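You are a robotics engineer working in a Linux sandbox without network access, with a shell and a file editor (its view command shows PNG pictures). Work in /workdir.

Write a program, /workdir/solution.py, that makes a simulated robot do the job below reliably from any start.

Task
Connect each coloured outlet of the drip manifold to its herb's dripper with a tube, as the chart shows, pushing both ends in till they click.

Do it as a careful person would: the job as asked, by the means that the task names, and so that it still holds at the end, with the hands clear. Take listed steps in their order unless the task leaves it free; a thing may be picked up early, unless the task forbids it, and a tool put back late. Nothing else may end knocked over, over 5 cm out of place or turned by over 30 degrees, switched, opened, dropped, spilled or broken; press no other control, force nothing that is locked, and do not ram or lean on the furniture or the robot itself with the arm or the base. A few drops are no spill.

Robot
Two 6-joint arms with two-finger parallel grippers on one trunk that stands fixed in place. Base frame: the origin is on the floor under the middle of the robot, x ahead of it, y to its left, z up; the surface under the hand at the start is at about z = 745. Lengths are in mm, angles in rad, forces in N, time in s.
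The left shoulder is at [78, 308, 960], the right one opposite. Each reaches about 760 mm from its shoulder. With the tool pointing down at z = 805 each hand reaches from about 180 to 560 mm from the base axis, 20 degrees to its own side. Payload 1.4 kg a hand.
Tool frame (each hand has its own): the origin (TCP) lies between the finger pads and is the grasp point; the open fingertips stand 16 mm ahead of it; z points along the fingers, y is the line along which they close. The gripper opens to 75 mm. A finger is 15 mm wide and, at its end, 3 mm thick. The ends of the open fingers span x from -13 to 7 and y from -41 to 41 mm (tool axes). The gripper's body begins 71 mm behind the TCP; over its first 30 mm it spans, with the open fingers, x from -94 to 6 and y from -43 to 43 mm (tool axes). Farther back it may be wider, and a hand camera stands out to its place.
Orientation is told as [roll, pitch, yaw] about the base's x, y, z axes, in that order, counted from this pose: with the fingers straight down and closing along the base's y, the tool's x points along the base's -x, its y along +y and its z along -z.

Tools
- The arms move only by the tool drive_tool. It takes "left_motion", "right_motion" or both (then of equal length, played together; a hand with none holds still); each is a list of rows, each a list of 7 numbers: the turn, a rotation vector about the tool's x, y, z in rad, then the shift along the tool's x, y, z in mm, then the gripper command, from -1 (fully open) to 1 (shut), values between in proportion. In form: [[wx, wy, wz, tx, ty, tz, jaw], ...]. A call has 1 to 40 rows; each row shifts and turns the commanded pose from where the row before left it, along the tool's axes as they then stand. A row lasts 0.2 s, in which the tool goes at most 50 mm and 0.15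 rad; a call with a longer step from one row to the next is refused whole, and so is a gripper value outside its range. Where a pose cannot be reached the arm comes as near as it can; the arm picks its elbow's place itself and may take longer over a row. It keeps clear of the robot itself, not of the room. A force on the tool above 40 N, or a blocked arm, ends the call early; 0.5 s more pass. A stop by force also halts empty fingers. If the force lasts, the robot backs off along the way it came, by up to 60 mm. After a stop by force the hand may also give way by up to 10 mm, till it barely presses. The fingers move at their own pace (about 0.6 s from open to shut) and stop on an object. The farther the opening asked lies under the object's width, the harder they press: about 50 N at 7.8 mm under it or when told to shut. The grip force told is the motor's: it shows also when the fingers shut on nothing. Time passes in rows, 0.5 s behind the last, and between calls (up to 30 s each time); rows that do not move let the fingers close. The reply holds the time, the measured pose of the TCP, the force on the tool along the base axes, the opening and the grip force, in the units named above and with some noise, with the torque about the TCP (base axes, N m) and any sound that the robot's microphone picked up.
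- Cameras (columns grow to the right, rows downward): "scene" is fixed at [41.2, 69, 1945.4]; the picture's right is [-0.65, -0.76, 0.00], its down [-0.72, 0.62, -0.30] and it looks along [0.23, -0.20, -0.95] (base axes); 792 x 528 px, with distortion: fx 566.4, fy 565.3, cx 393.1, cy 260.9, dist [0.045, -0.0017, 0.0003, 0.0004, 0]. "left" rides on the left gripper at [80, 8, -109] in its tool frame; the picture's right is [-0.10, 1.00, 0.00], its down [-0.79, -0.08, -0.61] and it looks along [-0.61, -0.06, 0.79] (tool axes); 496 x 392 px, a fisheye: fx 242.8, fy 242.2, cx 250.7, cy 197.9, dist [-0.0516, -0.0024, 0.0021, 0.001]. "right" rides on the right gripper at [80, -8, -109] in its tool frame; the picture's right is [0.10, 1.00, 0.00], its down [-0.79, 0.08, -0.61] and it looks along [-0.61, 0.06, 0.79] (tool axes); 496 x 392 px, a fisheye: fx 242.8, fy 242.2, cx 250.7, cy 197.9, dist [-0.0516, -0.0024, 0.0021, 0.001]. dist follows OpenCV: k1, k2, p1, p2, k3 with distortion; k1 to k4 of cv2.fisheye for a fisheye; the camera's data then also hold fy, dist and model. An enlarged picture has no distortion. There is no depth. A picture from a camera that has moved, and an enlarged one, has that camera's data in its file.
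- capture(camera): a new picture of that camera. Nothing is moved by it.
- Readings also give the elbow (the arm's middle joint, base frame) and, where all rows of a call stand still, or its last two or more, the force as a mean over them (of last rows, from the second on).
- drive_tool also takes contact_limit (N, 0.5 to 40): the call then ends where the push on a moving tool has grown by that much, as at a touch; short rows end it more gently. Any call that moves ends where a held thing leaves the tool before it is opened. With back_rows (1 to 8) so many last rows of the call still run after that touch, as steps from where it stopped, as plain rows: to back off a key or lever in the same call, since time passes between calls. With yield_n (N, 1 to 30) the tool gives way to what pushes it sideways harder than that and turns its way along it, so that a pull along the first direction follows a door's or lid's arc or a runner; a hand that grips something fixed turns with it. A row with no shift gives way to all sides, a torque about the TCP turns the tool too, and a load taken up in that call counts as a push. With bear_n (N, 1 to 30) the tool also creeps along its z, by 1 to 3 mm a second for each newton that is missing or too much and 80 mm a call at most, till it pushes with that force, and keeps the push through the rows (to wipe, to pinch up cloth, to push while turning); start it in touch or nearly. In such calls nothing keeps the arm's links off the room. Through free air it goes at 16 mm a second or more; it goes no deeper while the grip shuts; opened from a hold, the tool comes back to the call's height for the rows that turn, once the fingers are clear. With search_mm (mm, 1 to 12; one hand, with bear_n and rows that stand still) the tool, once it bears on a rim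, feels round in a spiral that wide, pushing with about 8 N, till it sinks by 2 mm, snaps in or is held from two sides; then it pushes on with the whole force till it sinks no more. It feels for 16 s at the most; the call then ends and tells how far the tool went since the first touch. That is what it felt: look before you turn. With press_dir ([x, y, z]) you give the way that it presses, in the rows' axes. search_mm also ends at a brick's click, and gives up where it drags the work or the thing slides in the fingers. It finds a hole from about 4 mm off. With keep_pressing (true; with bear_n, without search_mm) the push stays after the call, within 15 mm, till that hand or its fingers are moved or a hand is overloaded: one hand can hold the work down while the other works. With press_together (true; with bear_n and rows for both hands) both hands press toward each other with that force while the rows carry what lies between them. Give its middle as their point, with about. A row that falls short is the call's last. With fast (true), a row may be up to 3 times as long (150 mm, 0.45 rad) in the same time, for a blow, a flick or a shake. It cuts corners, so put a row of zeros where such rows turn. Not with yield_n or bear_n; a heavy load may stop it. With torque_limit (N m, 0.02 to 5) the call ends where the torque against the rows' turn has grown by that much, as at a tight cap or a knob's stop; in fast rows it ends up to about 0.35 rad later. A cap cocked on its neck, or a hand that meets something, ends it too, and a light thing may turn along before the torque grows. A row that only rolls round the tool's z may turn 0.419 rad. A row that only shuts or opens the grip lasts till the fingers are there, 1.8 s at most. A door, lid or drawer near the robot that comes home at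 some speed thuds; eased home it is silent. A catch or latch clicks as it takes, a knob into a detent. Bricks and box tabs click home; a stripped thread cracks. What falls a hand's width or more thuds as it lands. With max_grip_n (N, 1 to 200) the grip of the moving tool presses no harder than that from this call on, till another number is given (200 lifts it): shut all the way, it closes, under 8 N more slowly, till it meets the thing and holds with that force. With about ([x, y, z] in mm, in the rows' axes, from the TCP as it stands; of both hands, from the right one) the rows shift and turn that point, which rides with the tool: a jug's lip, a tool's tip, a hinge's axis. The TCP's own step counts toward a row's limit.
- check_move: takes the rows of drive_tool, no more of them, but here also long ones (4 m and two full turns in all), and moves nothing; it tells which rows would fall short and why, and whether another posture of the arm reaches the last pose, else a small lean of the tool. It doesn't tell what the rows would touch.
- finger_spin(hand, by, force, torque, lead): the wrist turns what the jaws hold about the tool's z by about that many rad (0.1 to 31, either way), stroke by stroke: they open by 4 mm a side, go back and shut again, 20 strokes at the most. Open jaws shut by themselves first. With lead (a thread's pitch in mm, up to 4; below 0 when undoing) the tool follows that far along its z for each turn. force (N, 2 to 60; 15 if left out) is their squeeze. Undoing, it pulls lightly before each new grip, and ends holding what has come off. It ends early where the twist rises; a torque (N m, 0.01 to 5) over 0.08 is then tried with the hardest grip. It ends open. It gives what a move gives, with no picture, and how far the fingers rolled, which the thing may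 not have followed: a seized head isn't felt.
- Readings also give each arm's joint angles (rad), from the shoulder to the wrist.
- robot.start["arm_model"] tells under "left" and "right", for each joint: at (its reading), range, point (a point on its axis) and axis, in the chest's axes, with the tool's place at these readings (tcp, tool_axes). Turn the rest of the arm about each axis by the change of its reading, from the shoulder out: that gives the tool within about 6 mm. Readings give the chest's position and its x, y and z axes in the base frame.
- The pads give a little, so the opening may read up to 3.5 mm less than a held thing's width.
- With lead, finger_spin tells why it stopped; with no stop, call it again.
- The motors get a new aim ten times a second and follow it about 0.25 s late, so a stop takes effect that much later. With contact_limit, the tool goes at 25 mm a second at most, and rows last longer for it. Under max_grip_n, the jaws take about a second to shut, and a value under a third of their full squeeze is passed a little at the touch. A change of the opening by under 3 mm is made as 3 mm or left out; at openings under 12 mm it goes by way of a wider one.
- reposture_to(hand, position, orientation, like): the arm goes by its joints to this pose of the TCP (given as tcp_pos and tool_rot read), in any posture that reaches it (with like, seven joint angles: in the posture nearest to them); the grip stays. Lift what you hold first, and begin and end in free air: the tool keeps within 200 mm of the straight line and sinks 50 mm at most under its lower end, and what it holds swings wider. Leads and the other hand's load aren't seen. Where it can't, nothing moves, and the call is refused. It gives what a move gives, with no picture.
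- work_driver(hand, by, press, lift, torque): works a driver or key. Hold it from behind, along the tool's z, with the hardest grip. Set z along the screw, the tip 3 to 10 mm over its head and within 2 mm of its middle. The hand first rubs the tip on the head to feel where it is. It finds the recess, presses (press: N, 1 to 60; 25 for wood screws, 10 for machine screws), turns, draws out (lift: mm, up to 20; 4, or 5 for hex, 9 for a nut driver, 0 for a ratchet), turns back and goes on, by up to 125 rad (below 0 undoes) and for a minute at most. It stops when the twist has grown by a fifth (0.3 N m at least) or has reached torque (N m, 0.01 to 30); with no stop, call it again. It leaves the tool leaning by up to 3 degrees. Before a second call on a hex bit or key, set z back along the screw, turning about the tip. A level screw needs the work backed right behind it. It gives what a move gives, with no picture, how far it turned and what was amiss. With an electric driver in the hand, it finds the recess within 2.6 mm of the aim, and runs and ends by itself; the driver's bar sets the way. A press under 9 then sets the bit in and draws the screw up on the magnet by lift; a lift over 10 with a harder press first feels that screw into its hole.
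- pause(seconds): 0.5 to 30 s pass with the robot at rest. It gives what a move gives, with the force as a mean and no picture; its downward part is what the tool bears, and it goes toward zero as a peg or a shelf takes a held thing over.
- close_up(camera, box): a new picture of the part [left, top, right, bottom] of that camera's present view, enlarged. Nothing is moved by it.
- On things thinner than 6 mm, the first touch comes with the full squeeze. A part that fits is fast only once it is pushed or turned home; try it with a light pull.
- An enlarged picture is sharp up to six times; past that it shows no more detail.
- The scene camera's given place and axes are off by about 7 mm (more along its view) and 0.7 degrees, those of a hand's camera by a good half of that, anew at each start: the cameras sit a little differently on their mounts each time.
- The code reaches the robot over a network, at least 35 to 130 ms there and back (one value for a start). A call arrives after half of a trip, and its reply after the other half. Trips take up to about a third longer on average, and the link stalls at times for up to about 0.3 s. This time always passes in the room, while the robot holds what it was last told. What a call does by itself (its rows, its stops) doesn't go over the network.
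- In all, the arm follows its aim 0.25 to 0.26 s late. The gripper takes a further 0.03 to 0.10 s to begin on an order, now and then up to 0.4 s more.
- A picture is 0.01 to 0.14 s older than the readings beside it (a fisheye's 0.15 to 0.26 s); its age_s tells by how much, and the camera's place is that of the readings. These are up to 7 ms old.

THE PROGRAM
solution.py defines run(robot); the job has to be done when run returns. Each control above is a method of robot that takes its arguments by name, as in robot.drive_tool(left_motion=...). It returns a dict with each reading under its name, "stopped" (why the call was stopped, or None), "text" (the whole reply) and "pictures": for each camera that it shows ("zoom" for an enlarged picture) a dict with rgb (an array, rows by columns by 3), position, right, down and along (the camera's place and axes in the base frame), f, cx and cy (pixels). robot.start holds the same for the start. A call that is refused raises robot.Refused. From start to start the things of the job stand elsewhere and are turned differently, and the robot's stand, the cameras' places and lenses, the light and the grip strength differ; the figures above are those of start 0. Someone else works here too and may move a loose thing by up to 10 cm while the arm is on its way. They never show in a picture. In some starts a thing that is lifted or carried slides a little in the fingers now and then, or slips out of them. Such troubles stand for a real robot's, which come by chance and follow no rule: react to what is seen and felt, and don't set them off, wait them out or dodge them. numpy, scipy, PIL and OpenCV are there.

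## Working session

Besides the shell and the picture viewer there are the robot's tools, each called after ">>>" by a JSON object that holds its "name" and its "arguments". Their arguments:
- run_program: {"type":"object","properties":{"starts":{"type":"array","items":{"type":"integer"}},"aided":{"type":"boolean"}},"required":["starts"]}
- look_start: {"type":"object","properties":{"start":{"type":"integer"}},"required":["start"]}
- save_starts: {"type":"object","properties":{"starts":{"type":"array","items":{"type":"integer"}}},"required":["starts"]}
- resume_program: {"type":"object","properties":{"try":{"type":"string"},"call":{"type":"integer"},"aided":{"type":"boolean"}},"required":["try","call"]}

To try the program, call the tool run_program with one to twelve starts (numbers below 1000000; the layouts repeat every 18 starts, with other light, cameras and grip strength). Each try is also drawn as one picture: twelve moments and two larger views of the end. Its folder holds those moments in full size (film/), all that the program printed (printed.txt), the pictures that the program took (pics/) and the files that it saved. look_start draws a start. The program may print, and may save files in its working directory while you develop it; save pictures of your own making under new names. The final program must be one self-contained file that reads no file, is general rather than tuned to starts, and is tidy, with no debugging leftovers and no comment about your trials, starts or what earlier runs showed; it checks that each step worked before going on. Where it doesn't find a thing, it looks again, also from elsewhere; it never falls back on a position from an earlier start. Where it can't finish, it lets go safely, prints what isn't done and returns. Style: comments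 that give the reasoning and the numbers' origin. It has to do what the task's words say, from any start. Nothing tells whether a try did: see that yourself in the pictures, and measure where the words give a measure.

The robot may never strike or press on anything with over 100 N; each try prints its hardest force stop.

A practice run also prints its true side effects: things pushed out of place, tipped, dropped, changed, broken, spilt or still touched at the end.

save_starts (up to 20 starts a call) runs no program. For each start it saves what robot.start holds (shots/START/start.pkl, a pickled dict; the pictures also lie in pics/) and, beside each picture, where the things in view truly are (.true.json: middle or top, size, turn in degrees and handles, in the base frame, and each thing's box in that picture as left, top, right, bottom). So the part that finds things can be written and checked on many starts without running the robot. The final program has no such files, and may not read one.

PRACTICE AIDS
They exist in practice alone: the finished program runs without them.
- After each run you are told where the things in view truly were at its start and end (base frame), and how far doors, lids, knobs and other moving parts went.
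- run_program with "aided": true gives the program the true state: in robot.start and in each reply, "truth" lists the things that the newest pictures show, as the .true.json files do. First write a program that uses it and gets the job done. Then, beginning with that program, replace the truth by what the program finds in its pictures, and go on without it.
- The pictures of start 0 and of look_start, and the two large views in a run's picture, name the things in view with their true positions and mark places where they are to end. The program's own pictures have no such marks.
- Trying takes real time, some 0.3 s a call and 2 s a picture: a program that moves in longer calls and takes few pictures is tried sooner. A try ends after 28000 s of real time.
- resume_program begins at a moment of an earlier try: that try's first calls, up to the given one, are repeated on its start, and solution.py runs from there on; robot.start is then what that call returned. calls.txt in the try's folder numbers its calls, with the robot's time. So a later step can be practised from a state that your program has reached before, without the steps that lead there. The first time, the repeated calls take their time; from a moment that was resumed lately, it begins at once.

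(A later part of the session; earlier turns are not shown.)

View /workdir/v/a.png

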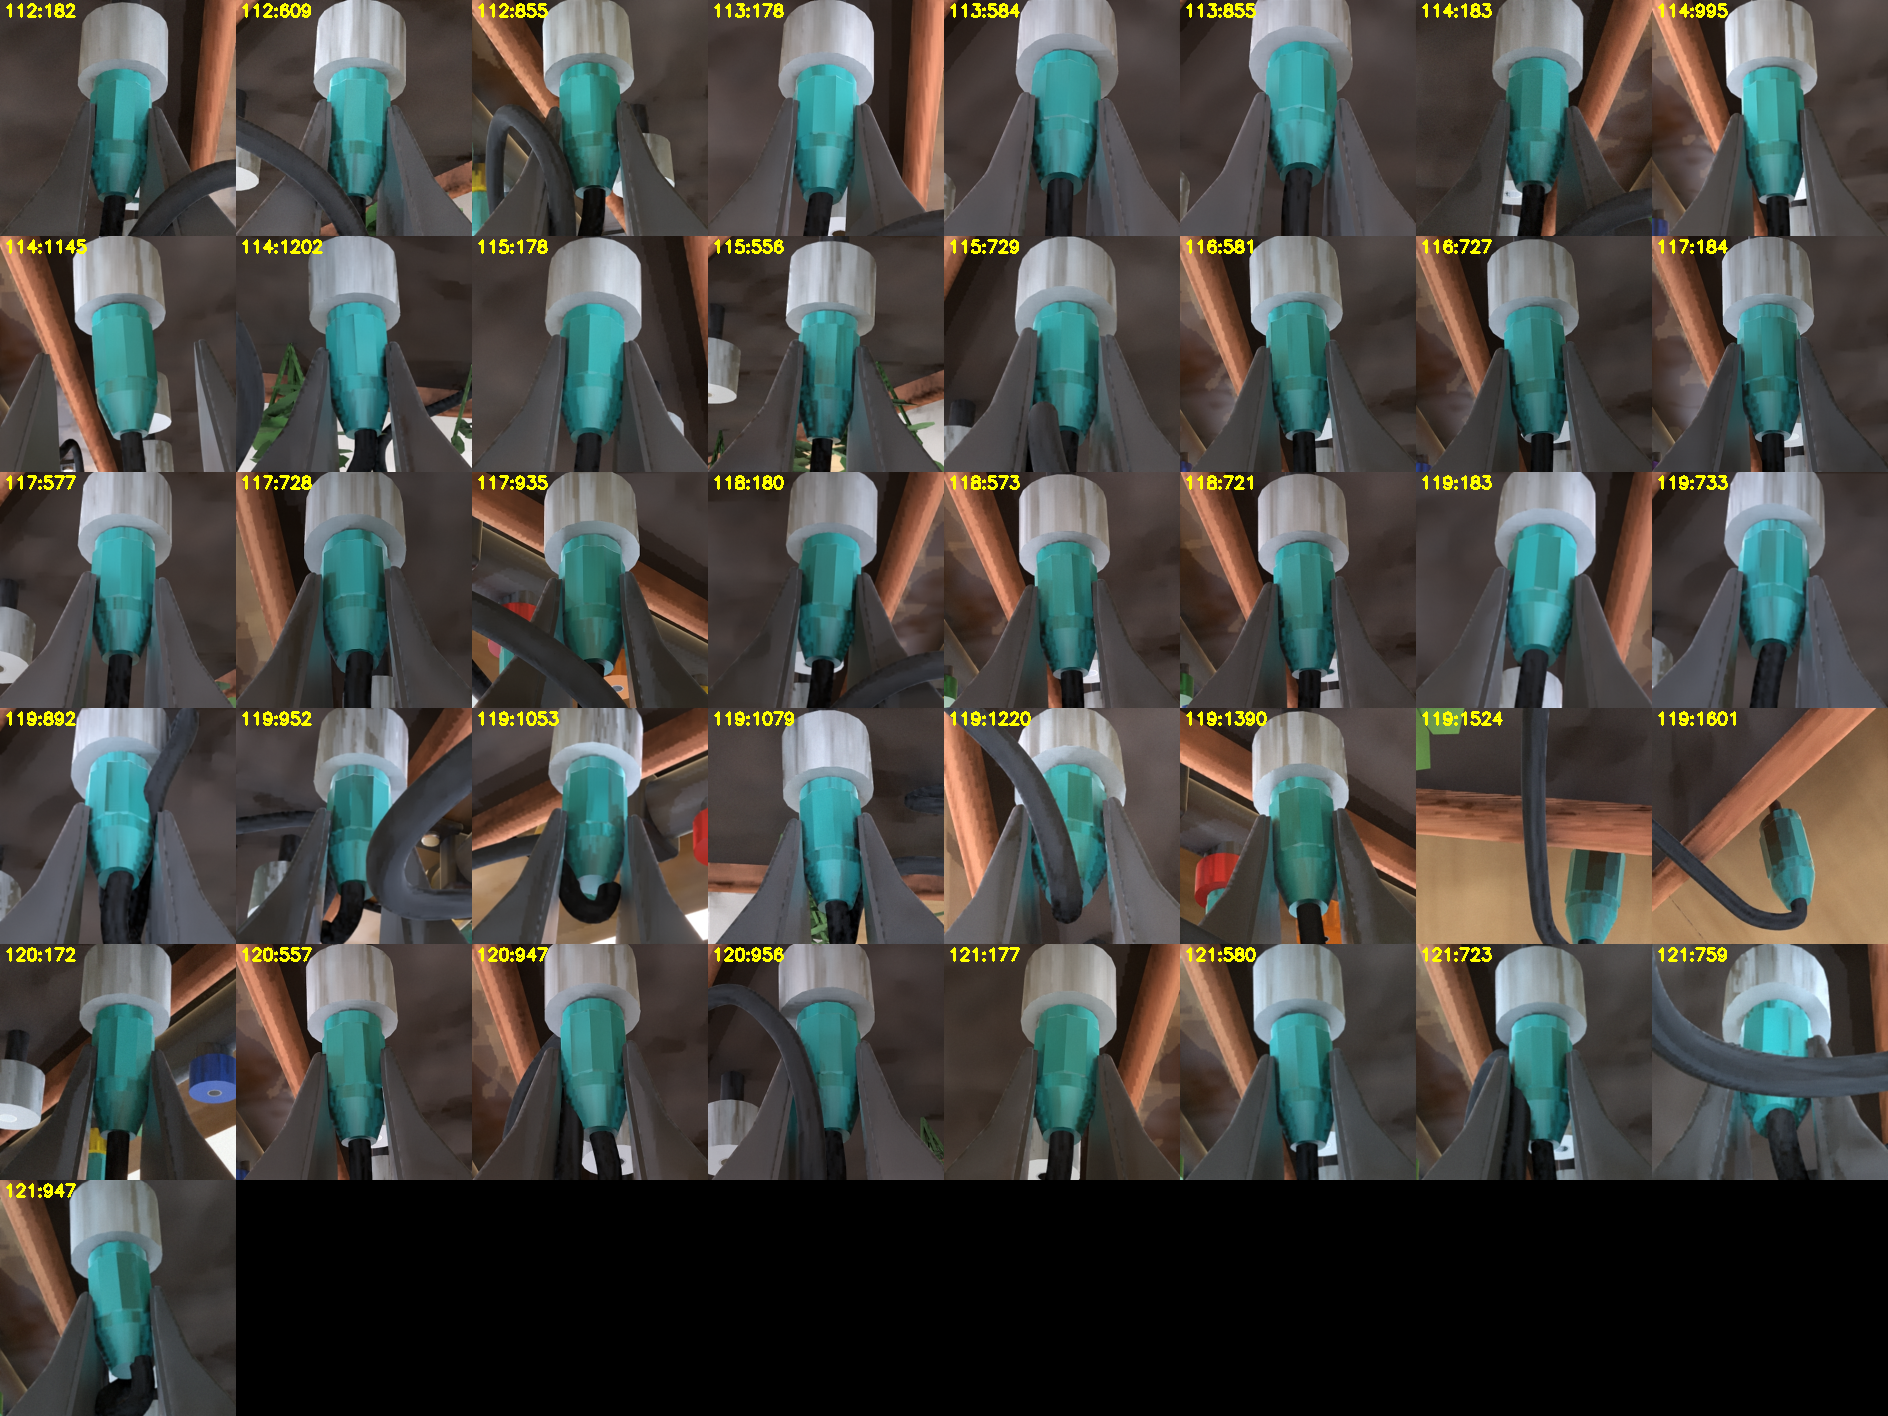

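```bash
cd /workdir; ls; wc -l src/*; cat src/k_job.py
```

```text
__pycache__
b1.py
b2.py
clean.py
dev.py
ed1.py
ed2.py
ends.py
exp.py
exp_body.py
exp_full.py
exp_job.py
exp_lay.py
final.py
held2.pkl
held_cases.pkl
lg.sh
lint.py
mk.sh
mont.py
old
pics
pm.py
res.py
runs
shots
sn.py
sn2.py
solution.py
src
start0
sub.py
t1.py
t10.py
t11.py
t12.py
t13.py
t14.py
t15.py
t16.py
t17.py
t18.py
t19.py
t2.py
t20.py
t21.py
t22.py
t23.py
t24.py
t25.py
t26.py
t3.py
t30.py
t31.py
t32.py
t33.py
t34.py
t35.py
t36.py
t37.py
t38.py
t39.py
t4.py
t40.py
t41.py
t42.py
t43.py
t44.py
t45.py
t46.py
t5.py
t50.py
t51.py
t6.py
t60.py
t61.py
t62.py
t63.py
t64.py
t7.py
t70.py
t71.py
t72.py
t73.py
t74.py
t75.py
t8.py
t9.py
v
x1.py
   148 src/a_geom.py
    74 src/b_cam.py
   105 src/c_fit.py
   140 src/d_rig.py
   340 src/e_conn.py
   134 src/e_read.py
   261 src/f_arm.py
   162 src/g_room.py
   377 src/h_plan.py
   232 src/i_steps.py
   300 src/j_plug.py
   450 src/k_job.py
    78 src/z_dbg.py
  2801 total


# ---------------------------------------------------------------- the job

# Places to look for loose tubes, in the rig's frame: beside its ends first, then all around it.
BESIDE = [(-10, 335), (-10, -335)]
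ELSEWHERE = [(20, -110), (20, 110), (200, 400), (200, -400), (0, 520), (0, -520), (150, 110), (150, -110)]
# Poses to see the rig from, for the left hand and mirrored for the right: x, y and z in the rig's frame, yaw and lean.
# They differ in every joint, so that the joints' offsets can be told apart.
SURVEY = [(50, 130, 185, 0, 22), (20, 170, 130, -100, 10), (70, -60, 175, 50, 30), (0, 150, 120, 0, -25),
          (20, 100, 140, 80, 20)]
# Where to look for a free end: degrees aside of where it was laid, the share of its span, and the strangeness that
# will do by then.
SEARCH = [(0, 1, 1), (0, 0.5, 1.5), (60, 0.9, 1.5), (-60, 0.9, 2), (120, 0.9, 2), (-120, 0.9, 2), (180, 0.9, 3)]
MOST_SETBACKS = 14      # for one tube; then it is given up and the others go on


def describe(pair):
    return f'the tube from outlet {pair[0] + 1} to dripper {pair[1] - COUNT + 1} (counted from the left)'


class Survey(Plugging):
    """Finds the rig, calibrates the arms on it and reads the chart."""

    def __init__(self, robot):
        super().__init__(robot)
        self.reading = Reading()
        self.overviewed = None      # the rig's pose in the overview, with that camera's errors

    def scene(self, points=None):
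        """The fixed camera's picture, enlarged to these points if they are given."""
        view = View(self.robot.capture(camera='scene')['pictures']['scene'])
        if points is None:
            return view
        return View(self.robot.close_up(camera='scene', box=view.box_around(points, 40))['pictures']['zoom'])

    def overviews(self):
        """Pictures of the whole table: the fixed camera's, and if that has not done, the hands'."""
        yield self.scene()
        for arm, side in zip(self.arms, (1, -1)):
            self.travel(arm, Pose([330, side * 200, CLEAR_HEIGHT + 30], tool_axes(-side * 20 * DEG, 20 * DEG)))
            yield View(self.robot.capture(camera=arm.hand)['pictures'][arm.hand])

    def sight_from(self, arm, x, y, z, yaw, lean):
        """Looks at the rig from this pose, or from as much farther to its own side as the arm needs. Returns the
        picture and the rig's pose in it; either may be None."""
        side = 1 if arm.hand == 'left' else -1
        R = tool_axes(side * yaw * DEG, lean * DEG)
        poses = (Pose(self.rig([x, side * (y + out), z]), R) for out in range(0, 400, 25))
        pose = next((pose for pose in poses if self.room.cost(arm, pose, 75.) < 0.5), None)
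        if pose is None:
            return None, None
        try:
            self.travel(arm, pose, TABLE + 200)
        except Trouble:
            return None, None
        view = arm.look()
        rig = arm.sight_rig(view)
        note('survey', view, rig=rig)  #dbg
        if rig:
            self.reading.see_outlets(view, rig, arm.hides())
        return view, rig

    def see_labels(self, arm, which):
        view = arm.look_closely(self.rig(LABELS[which]), 45)
        self.reading.see_labels(view, self.rig, arm.hides())
        note('labels', view, rig=self.rig)  #dbg

    def calibrate(self, arm):
        """Lets a hand see the rig in several postures; the low ones only once a high one has borne out its place."""
        sightings = 0
        for i, pose in enumerate(SURVEY):
            if sightings or pose[2] > 170:
                rig = self.sight_from(arm, *pose)[1]
                sightings += rig is not None
                if rig and i == 0:
                    self.see_labels(arm, slice(0, 4) if arm.hand == 'left' else slice(3, 7))
        return sightings >= 2

    def see_chart(self, view, rig, enlarged, hidden=None):
        """Finds the chart in a picture that shows the rig at this pose, and reads it in enlarged(its corners)."""
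        chart, clarity = search_chart(view, rig)
        chart, quality = fit_chart(view, chart, hidden)
        if clarity > 0.4 and quality > 0.6:
            self.room.chart = self.room.chart or rig.inverse() @ chart
            view = enlarged(chart(np.vstack([DOTS, DOTS + NAME_TO * CHART_RIGHT])))
            self.reading.see_chart(view, fit_chart(view, chart, hidden)[0], hidden)

    def survey(self):
        for arm in self.arms:
            arm.drive(arm.path_through([PARKED], 45))
        for attempt, view in enumerate(self.overviews()):
            rig = self.overviewed = search_rig(view)
            self.room = Room(Calibration(rig))
            print('rig', rig.t); self.robot.box = self.robot.box or view.box_around(rig([50, 0, 80]), 400)  #dbg
            for arm in self.arms:
                arm.calibration = self.room.calibration
            if attempt == 0:
                self.see_chart(view, rig, self.scene)
            if all(map(self.calibrate, self.arms)):
                return
        raise Trouble('the manifold is not found')

    def read_chart(self):
        """Which outlet feeds which dripper. While that is in doubt, the hands look at chart and labels from nearer."""
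        for y, arm in itertools.product((60, 160, -40), self.arms):
            pairs = self.reading.pairs()
            if pairs:
                return pairs
            view, _ = self.sight_from(arm, 130, y, 290, -10, 68)
            if view:
                self.see_chart(view, self.rig, lambda points: arm.look_closely(points, 30), arm.hides())
            rig = self.sight_from(arm, 30, y, 150, 0, 25)[1]
            for which in (slice(0, 3), slice(2, 5), slice(4, 7)) if rig else ():
                self.see_labels(arm, which)
        raise Trouble('the chart cannot be read')


class Job(Survey):
    """Connects one tube after the other."""

    def __init__(self, robot):
        super().__init__(robot)
        self.laid = {}            # for a socket, the azimuth in which its tube's free end should lie
        self.spoilt = []          # sockets and azimuths where a free end could not be had
        self.prospects = {}       # for a pair, what it would cost each arm to start its tube
        self.bystanders = []      # places of the connectors that lay about when the present tube was taken
        self.tries = 0            # at the present free end since its tube was laid
        # Besides a step that fails, a picture that shows nothing usable may make the arithmetic on it fail.
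        self.faults = (Trouble, robot.Refused, ValueError, LookupError, cv2.error)

    def look_for_loose(self, places):
        """Adds the loose tubes' connectors that are seen about these places."""
        within_reach = lambda point: any(norm((point - arm.kin.base)[:2]) < 540 for arm in self.arms)
        for x, y in places:
            target = self.rig([x, y, 0])
            try:
                arm, view = self.look_at(target, 0., arm=self.arms[int(y < 0)] if abs(y) > 300 else None)
            except Trouble:
                continue
            for connector in self.connectors_in(arm, view, lambda p: within_reach(p) and norm(p - target) < 230):
                if all(norm(middle_of(connector) - middle_of(other)) > 13 for other in self.loose):
                    self.loose.append(connector)
        print('loose', [(*self.rig.inverse()(c.t).round().astype(int).tolist(), round(azimuth_of(-c.z) / DEG)) for c in self.loose])  #dbg

    # ------------------------------------------------------------ the first end

    def landings(self, room, pair, first):
        """landing_costs, with some more beside other connectors and where it has gone wrong before."""
        costs = landing_costs(room, self.arms, pair, first)
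        for i, azimuth in enumerate(AZIMUTHS):
            middle = middle_of(landing(room, first, azimuth))
            costs[i] += tightness(min((norm(middle_of(c) - middle) for c in self.loose), default=np.inf), 0, 45)
        for socket, azimuth in self.spoilt:
            costs += (socket == first) * (0.7 + 1.5 * (np.abs(wrap(AZIMUTHS - azimuth)) < 12 * DEG))
        return costs

    def first_stands(self, room, pair):
        """From a socket in the middle, the free end may land on the rig or under the robot, out of the hands' reach.
        So the first end may also borrow one of the outer drippers for the time being."""
        outer = [socket for socket in room.free_sockets() if abs(SOCKETS[socket, 1]) > 100 and socket >= COUNT]
        return [stand for first in sorted({*pair, *outer})
                for stand in starting_stands(room, first, self.landings(room, pair, first))]

    def choose_tube(self, pairs, stands):
        """The arm and the loose connector for the first of these pairs, so that the later ones get theirs too.

        Also tells whether that connector has to be moved to a better place first.
        """
        room = self.room
        for pair in pairs:
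            if pair == pairs[0] or pair not in self.prospects:
                options = stands if pair == pairs[0] else self.first_stands(room, pair)
                self.prospects[pair] = [starting_cost(room, arm, options) for arm in self.arms]
            room = room.with_tube(pair, *pair)
        taking = np.array([[best_grasp(self.room, arm, c)[0] for c in self.loose] for arm in self.arms])
        sides = np.array([self.rig.inverse()(c.t)[1] for c in self.loose])
        moving = np.where(np.outer([1, -1], sides) > 0, 6., 30.)      # a tube is hardly moved to the other side
        moving += [min(8, *(any_grasp(self.room, arm, c)[0] for arm in self.arms)) if least == np.inf else 2
                   for c, least in zip(self.loose, taking.min(0))]
        starting = np.array([self.prospects[pair] for pair in pairs]).T
        # The more arches stand, the worse is a long way over them with a hanging tube.
        ways = np.array([sides - SOCKETS[list(pair), 1].mean() for pair in pairs])
        carrying = (1 + 0.4 * (len(self.room.arches) + np.arange(len(pairs))))[:, None] * (ways / 400) ** 2
        urgency = np.where(np.arange(len(pairs)) == 0, 1.3, 1.)[:, None]      # one that lies badly has more room later
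        costs = np.minimum(starting[:, :, None] + urgency * np.minimum(taking, moving)[:, None, :] + carrying, 100.)
        chosen = dict(zip(*linear_sum_assignment(costs.min(0) - 100. * (np.arange(len(pairs)) == 0)[:, None])))
        if 0 not in chosen or costs[:, 0, chosen[0]].min() >= 100:
            raise Trouble('no loose tube is within reach')
        which = costs[:, 0, chosen[0]].argmin()
        return self.arms[which], self.loose.pop(chosen[0]), taking[which, chosen[0]] == np.inf

    def start_tube(self, pairs, setbacks):
        """Plugs a loose tube in at one socket of the first pair; one that lies badly is only moved for now."""
        if setbacks or not self.loose:
            self.loose = []
            self.look_for_loose(BESIDE)
            if setbacks % 3 == 2 or len(self.loose) < len(pairs):
                self.look_for_loose(ELSEWHERE)
        stands = self.first_stands(self.room, pairs[0])
        arm, connector, lies_badly = self.choose_tube(pairs, stands)
        say('TUBE', pairs[0], arm.hand, np.round(self.prospects[pairs[0]], 1), self.rig.inverse()(connector.t), self.robot.n, self.robot.t)  #dbg
        if lies_badly:
            self.move_end(connector)
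            self.loose = []
        else:
            self.note_bystanders(connector)
            self.take(arm, connector)
            self.install_first(arm, stands)

    def note_bystanders(self, chosen):
        """The fixed camera also shows the loose tubes' far ends, which might be mistaken for this tube's free end
        later. Reckoned from the rig, it has their places right to about 12 mm."""
        view, correction = self.scene(), self.rig @ self.overviewed.inverse()
        places = [correction(view.on_level(spot, TABLE + BODY_RADIUS)[0]) for spot in teal_spots(view)]
        self.bystanders = [place for place in places if norm(place - middle_of(chosen)) > 25]
        print('  bystanders', self.rig.inverse()(np.reshape(self.bystanders, (-1, 3)))[:, :2].round().astype(int).tolist())  #dbg

    def install_first(self, arm, stands):
        self.tries = 0
        try:
            self.install(arm, stands)
        finally:
            if self.stand:
                self.laid[self.stand.socket] = self.stand.azimuth + 0.35 * wrap(self.stand.yaw - self.stand.azimuth)

    def move_end(self, connector, first=None, is_meant=None):
        """Takes a connector that lies badly in any way, and puts it down in a better place."""
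        arm = min(self.arms, key=lambda arm: any_grasp(self.room, arm, connector)[0])
        say('MOVE', arm.hand, self.robot.n)  #dbg
        self.take(arm, connector, False, is_meant)
        self.put_down(arm, first)

    def put_down(self, arm, first):
        """Lays the held end where it can be taken well; first is where the tube's other end is plugged in, if so."""
        if first is None:
            bed, pose = best_bed(self.room, arm, self.arms, self.held, self.loose)
        else:
            costs = self.landings(self.room, self.pair, first)
            now = azimuth_of(arm.pose.t - self.rig(SOCKETS[first]))
            costs = (np.roll(costs, 1) + costs + np.roll(costs, -1)) / 3      # it may come down 5 degrees off
            costs += np.minimum(laying_costs(self.room, first), 4) + (wrap(AZIMUTHS - now) / (150 * DEG)) ** 2
            beds = [(min(cost, 50), landing(self.room, first, azimuth)) for cost, azimuth in zip(costs, AZIMUTHS)]
            beds = [bed for bed in beds if lands_freely(self.room, bed[1])]
            bed, pose = best_release(self.room, arm, self.held, beds)
        if pose is None:
            raise Trouble('there is no place to put the tube')
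        say('  put down at', self.rig.inverse()(bed.t), round(azimuth_of(-bed.z) / DEG), self.robot.n)  #dbg
        self.attempt = pose
        if first is None:
            self.lower_toward(arm, pose, azimuth_of(-bed.z), 340)
        else:
            self.laid[first] = azimuth_of(bed.z)
            self.swing(arm, first, pose)
        self.attempt = None
        self.let_go(arm)

    # ------------------------------------------------------------ the second end

    def strangeness(self, first, connector):
        """How little this looks like the free end of the tube at first: under 1 it does, over 3 it cannot be.

        That end lies some 230 mm from the plug and leans on its spigot, and the tube leads from its tail to the plug.
        """
        anchor = self.rig(SOCKETS[first])
        out = (middle_of(connector) - anchor) * [1, 1, 0]
        askew = norm(cross(unit(out), connector.z * [1, 1, 0])) + 2 * max(0., -unit(out) @ connector.z)
        flat = connector.z[2] > -0.2
        among_loose = abs(self.rig.inverse()(connector.t)[1]) > 255
        known = any(norm(middle_of(connector) - middle_of(other)) < 14 for other in self.loose) \
            or any(norm((middle_of(connector) - place)[:2]) < 18 for place in self.bystanders)
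        doubt = max(0., 170 - norm(out)) / 120 + 1.5 * askew + 0.3 * flat
        return max(0., norm(connector([0, 0, -60]) - anchor) - 235) / 15 + known * (1 + 2 * flat) \
            + (2 * doubt if flat and among_loose else min(doubt, 2.5))

    def find_free_end(self, first, arm):
        """The other connector of the tube that is plugged in at first, or None."""
        anchor, seen = self.rig(SOCKETS[first]), []
        strangeness = functools.partial(self.strangeness, first)
        for turn, reach, enough in SEARCH:
            azimuth = self.laid[first] + turn * DEG
            target = anchor + reach * SPAN[first >= COUNT] * heading(azimuth)
            try:
                arm, view = self.look_at(np.array([*target[:2], TABLE]), azimuth + np.pi, arm=arm)
                seen += self.connectors_in(arm, view, lambda point: norm((point - anchor)[:2]) < 350)
            except Trouble:
                pass
            print('  candidates', [(round(float(strangeness(c)), 1), *self.rig.inverse()(c.t).round().astype(int).tolist()) for c in seen])  #dbg
            if min(map(strangeness, seen), default=enough) < enough:
                return min(seen, key=strangeness)
        return None

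    def finish_tube(self, first):
        """Takes the free end of the tube that is plugged in at first and plugs it in. An end that lies badly is moved;
        where that cannot be done or things keep failing, the tube is pulled out and laid anew."""
        self.tries += 1
        onward = onward_costs(self.room, self.arms, self.pair, first)
        if self.tries % 5 == 0 or all(second is None for _, second in onward.values()):
            return self.lay_again(first)
        cost = lambda arm, c: best_grasp(self.room, arm, c)[0] + onward[arm][0]
        expected = landing(self.room, first, self.laid[first])
        likeliest = min(self.arms, key=lambda arm: min(cost(arm, expected), 9 + onward[arm][0]))
        connector = self.find_free_end(first, likeliest)
        if connector is None:
            return self.lay_again(first)
        arm = min(self.arms, key=lambda arm: cost(arm, connector))
        d = connector.t - self.rig(SOCKETS[first]); say(' E2', arm.hand, self.robot.n, 'landed', round(norm(d[:2])), 'err', round(wrap(azimuth_of(d) - self.laid[first]) / DEG), 'tilt', round(tilt_of(connector) / DEG), 'askew', round(wrap(azimuth_of(connector.z) - azimuth_of(d)) / DEG), 'cost', round(cost(arm, connector), 1))  #dbg
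        self.laid[first] = azimuth_of(connector.t - self.rig(SOCKETS[first]))
        is_meant = lambda c: self.strangeness(first, c) < 3
        if cost(arm, connector) < np.inf:
            self.take(arm, connector, is_meant=is_meant)
            return self.install(arm, tethered_stands(self.room, first, onward[arm][1]), first)
        if self.tries % 5 > 2 or min(any_grasp(self.room, arm, connector)[0] for arm in self.arms) > 5:
            return self.lay_again(first)
        self.spoilt.append((first, self.laid[first]))
        self.move_end(connector, first, is_meant)

    def lay_again(self, first):
        self.spoilt.append((first, self.laid[first]))
        room = self.room.with_tube(self.pair)
        stands, holds = self.first_stands(room, self.pair), pulling_stands(room, first, self.laid[first])
        pulls = {arm: best_plugging(room, arm, holds) for arm in self.arms}
        starting = lambda arm: min(starting_cost(room, arm, stands), 50)
        arm = cheapest([(pulls[arm][0], arm) for arm in self.arms], starting)[1]
        if arm is None:
            raise Trouble('the tube cannot be pulled out')
        say('RELAY', arm.hand, self.robot.n)  #dbg
        self.unplug(arm, *pulls[arm][1:])
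        self.install_first(arm, stands)

    def shift_end(self, kept, borrowed):
        """Moves the end that is in a borrowed socket to its own."""
        cost, arm, stand, slant = best_shift(self.room, self.arms, self.pair, kept, borrowed)
        if cost == np.inf:
            raise Trouble('the tube cannot be pulled out')
        say(f'SHIFT {arm.hand} {borrowed} cost {cost:.1f} yaw {wrap(stand.yaw) / DEG:.0f} az {wrap(stand.azimuth) / DEG:.0f} slant {slant / DEG:.0f}', self.robot.n)  #dbg
        self.laid[kept] = stand.azimuth + np.pi
        self.unplug(arm, stand, slant)
        self.install(arm, tethered_stands(self.room, kept, partner(self.pair, kept)), kept)

    # ------------------------------------------------------------ all of it

    def recover(self):
        """After a step that failed: whatever the hand still holds is put down, and the hand goes up.

        A loose tube is let go on the table only: dropped, it might end on the floor. Where the way up is barred, the
        camera has caught under an arch, and the hand backs out toward its palm's side.
        """
        arm = self.working
        self.note_failure()
        for tries in range(5 if arm else 0):
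            try:
                if tries:
                    back = -25 * tries * unit(arm.pose.R[:, 0] * [1, 1, 0])
                    arm.move(Pose(arm.pose.t + back, arm.pose.R), speed=15, free=False)
                if self.held and arm.width > 1.5 and not self.grips_plug(arm) and tries < 2:
                    arm.grip(JAW_SHUT, max_grip_n=200 if arm.width > 9 else 25)
                    self.lift(arm, 30)
                    self.put_down(arm, min(self.room.tubes[self.pair], default=None))
                else:
                    self.let_go(arm)
                return arm.move(self.above(arm, arm.pose, CLEAR_HEIGHT), speed=25)
            except self.faults:
                say('  recover:', traceback.format_exc()[-200:], self.robot.n)  #dbg
                self.note_failure()

    def grips_plug(self, arm):
        return any(norm(arm.pose(PINCH) - self.rig(SOCKETS[i]) - OVERHANG * UP) < 15 for i in self.room.filled)

    def inspect(self):
        """Looks whether the plugs are in their sockets. One that two pictures fail to show counts as come out."""
        for arm in self.arms:
            arm.pops = 0
        misses = dict.fromkeys(self.room.filled, 0)
        inside = np.array(list(itertools.product((-4, 4), (-4, 4), (8, 14, 20))))      # points within a plug's body
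        for yaw, y in itertools.product(np.array([0, 40, -40]) * DEG, (110, -110)):
            doubtful = [i for i, count in misses.items() if count < 2 and SOCKETS[i, 1] * y >= 0]
            if not doubtful:
                continue
            arm, _ = self.look_at(self.rig([50, y, 70]), yaw, 330.)
            view = arm.look_closely(self.rig(SOCKETS[doubtful]), 45)
            note('inspect', view, rig=self.rig)  #dbg
            for i in doubtful:
                body = self.rig(SOCKETS[i] + inside)
                shown = body[view.shows(body) & ~arm.hides()(view, body)]
                teal = np.mean(coolness(view.sample(view.project(shown))) > 0.5) if len(shown) > 8 else None
                print('  inspect', i, teal)  #dbg
                if teal is not None and teal > 0.2:
                    del misses[i]
                elif teal is not None:
                    misses[i] += 1
        for ends, i in itertools.product(self.room.tubes.values(), misses):
            if i in ends and misses[i] >= 2:
                say('POP', i, self.robot.n)  #dbg
                ends.remove(i)
                self.laid.update({other: azimuth_of(self.rig.R @ (SOCKETS[i] - SOCKETS[other])) for other in ends})

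    def connect_all(self):
        """On each side the tubes go from the inner drippers outward, so that the hand always has a free side and outer
        drippers to borrow. One that is half done comes before all."""
        outward = lambda pair: (SOCKETS[pair[1], 1] >= 0, abs(SOCKETS[pair[1], 1]))
        pairs, tubes = sorted(self.room.tubes, key=outward), self.room.tubes
        setbacks, inspected = dict.fromkeys(pairs, 0), False
        is_blocked = lambda pair: self.room.filled & set(pair) - tubes[pair]
        progress = lambda: sum(len(ends) + len(ends & set(pair)) for pair, ends in tubes.items())
        while True:
            waiting = [pair for pair in pairs
                       if not self.room.is_joined(pair) and not is_blocked(pair) and setbacks[pair] < MOST_SETBACKS]
            if not waiting and inspected:
                return
            self.pair = max(waiting, key=lambda pair: len(tubes[pair]), default=self.pair)
            ends = sorted(tubes[self.pair], key=lambda end: end not in self.pair)
            before, inspected = progress(), not waiting
            try:
                if not waiting or any(arm.pops for arm in self.arms):
                    self.inspect()
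                elif len(ends) == 2:
                    self.shift_end(*ends)
                elif ends:
                    self.finish_tube(*ends)
                else:
                    self.start_tube(waiting, setbacks[self.pair])
            except self.faults as fault:
                print(f'Setback with {describe(self.pair)}: {fault}')
                say('TROUBLE', fault if isinstance(fault, Trouble) else traceback.format_exc(), self.robot.n); self.robot.film(); self.robot.trouble()  #dbg
                self.recover()
            setbacks[self.pair] += progress() <= before

    def clear_hands(self):
        """The hand that worked last lets go and returns to its side; the other is there already."""
        for _ in range(2):
            try:
                return self.working and self.park(self.working)
            except Trouble:
                self.recover()


def run(robot):
    job = Job(robot)
    robot.job = job  #dbg
    try:
        job.survey()
        job.room.tubes = {pair: set() for pair in job.read_chart()}
    except job.faults as fault:
        print(f'Not done: no tube is connected, because {fault}.')
    else:
        job.connect_all()
        for pair in job.room.tubes:
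            print('Done:' if job.room.is_joined(pair) else 'Not done:', describe(pair))
    job.clear_hands()
```

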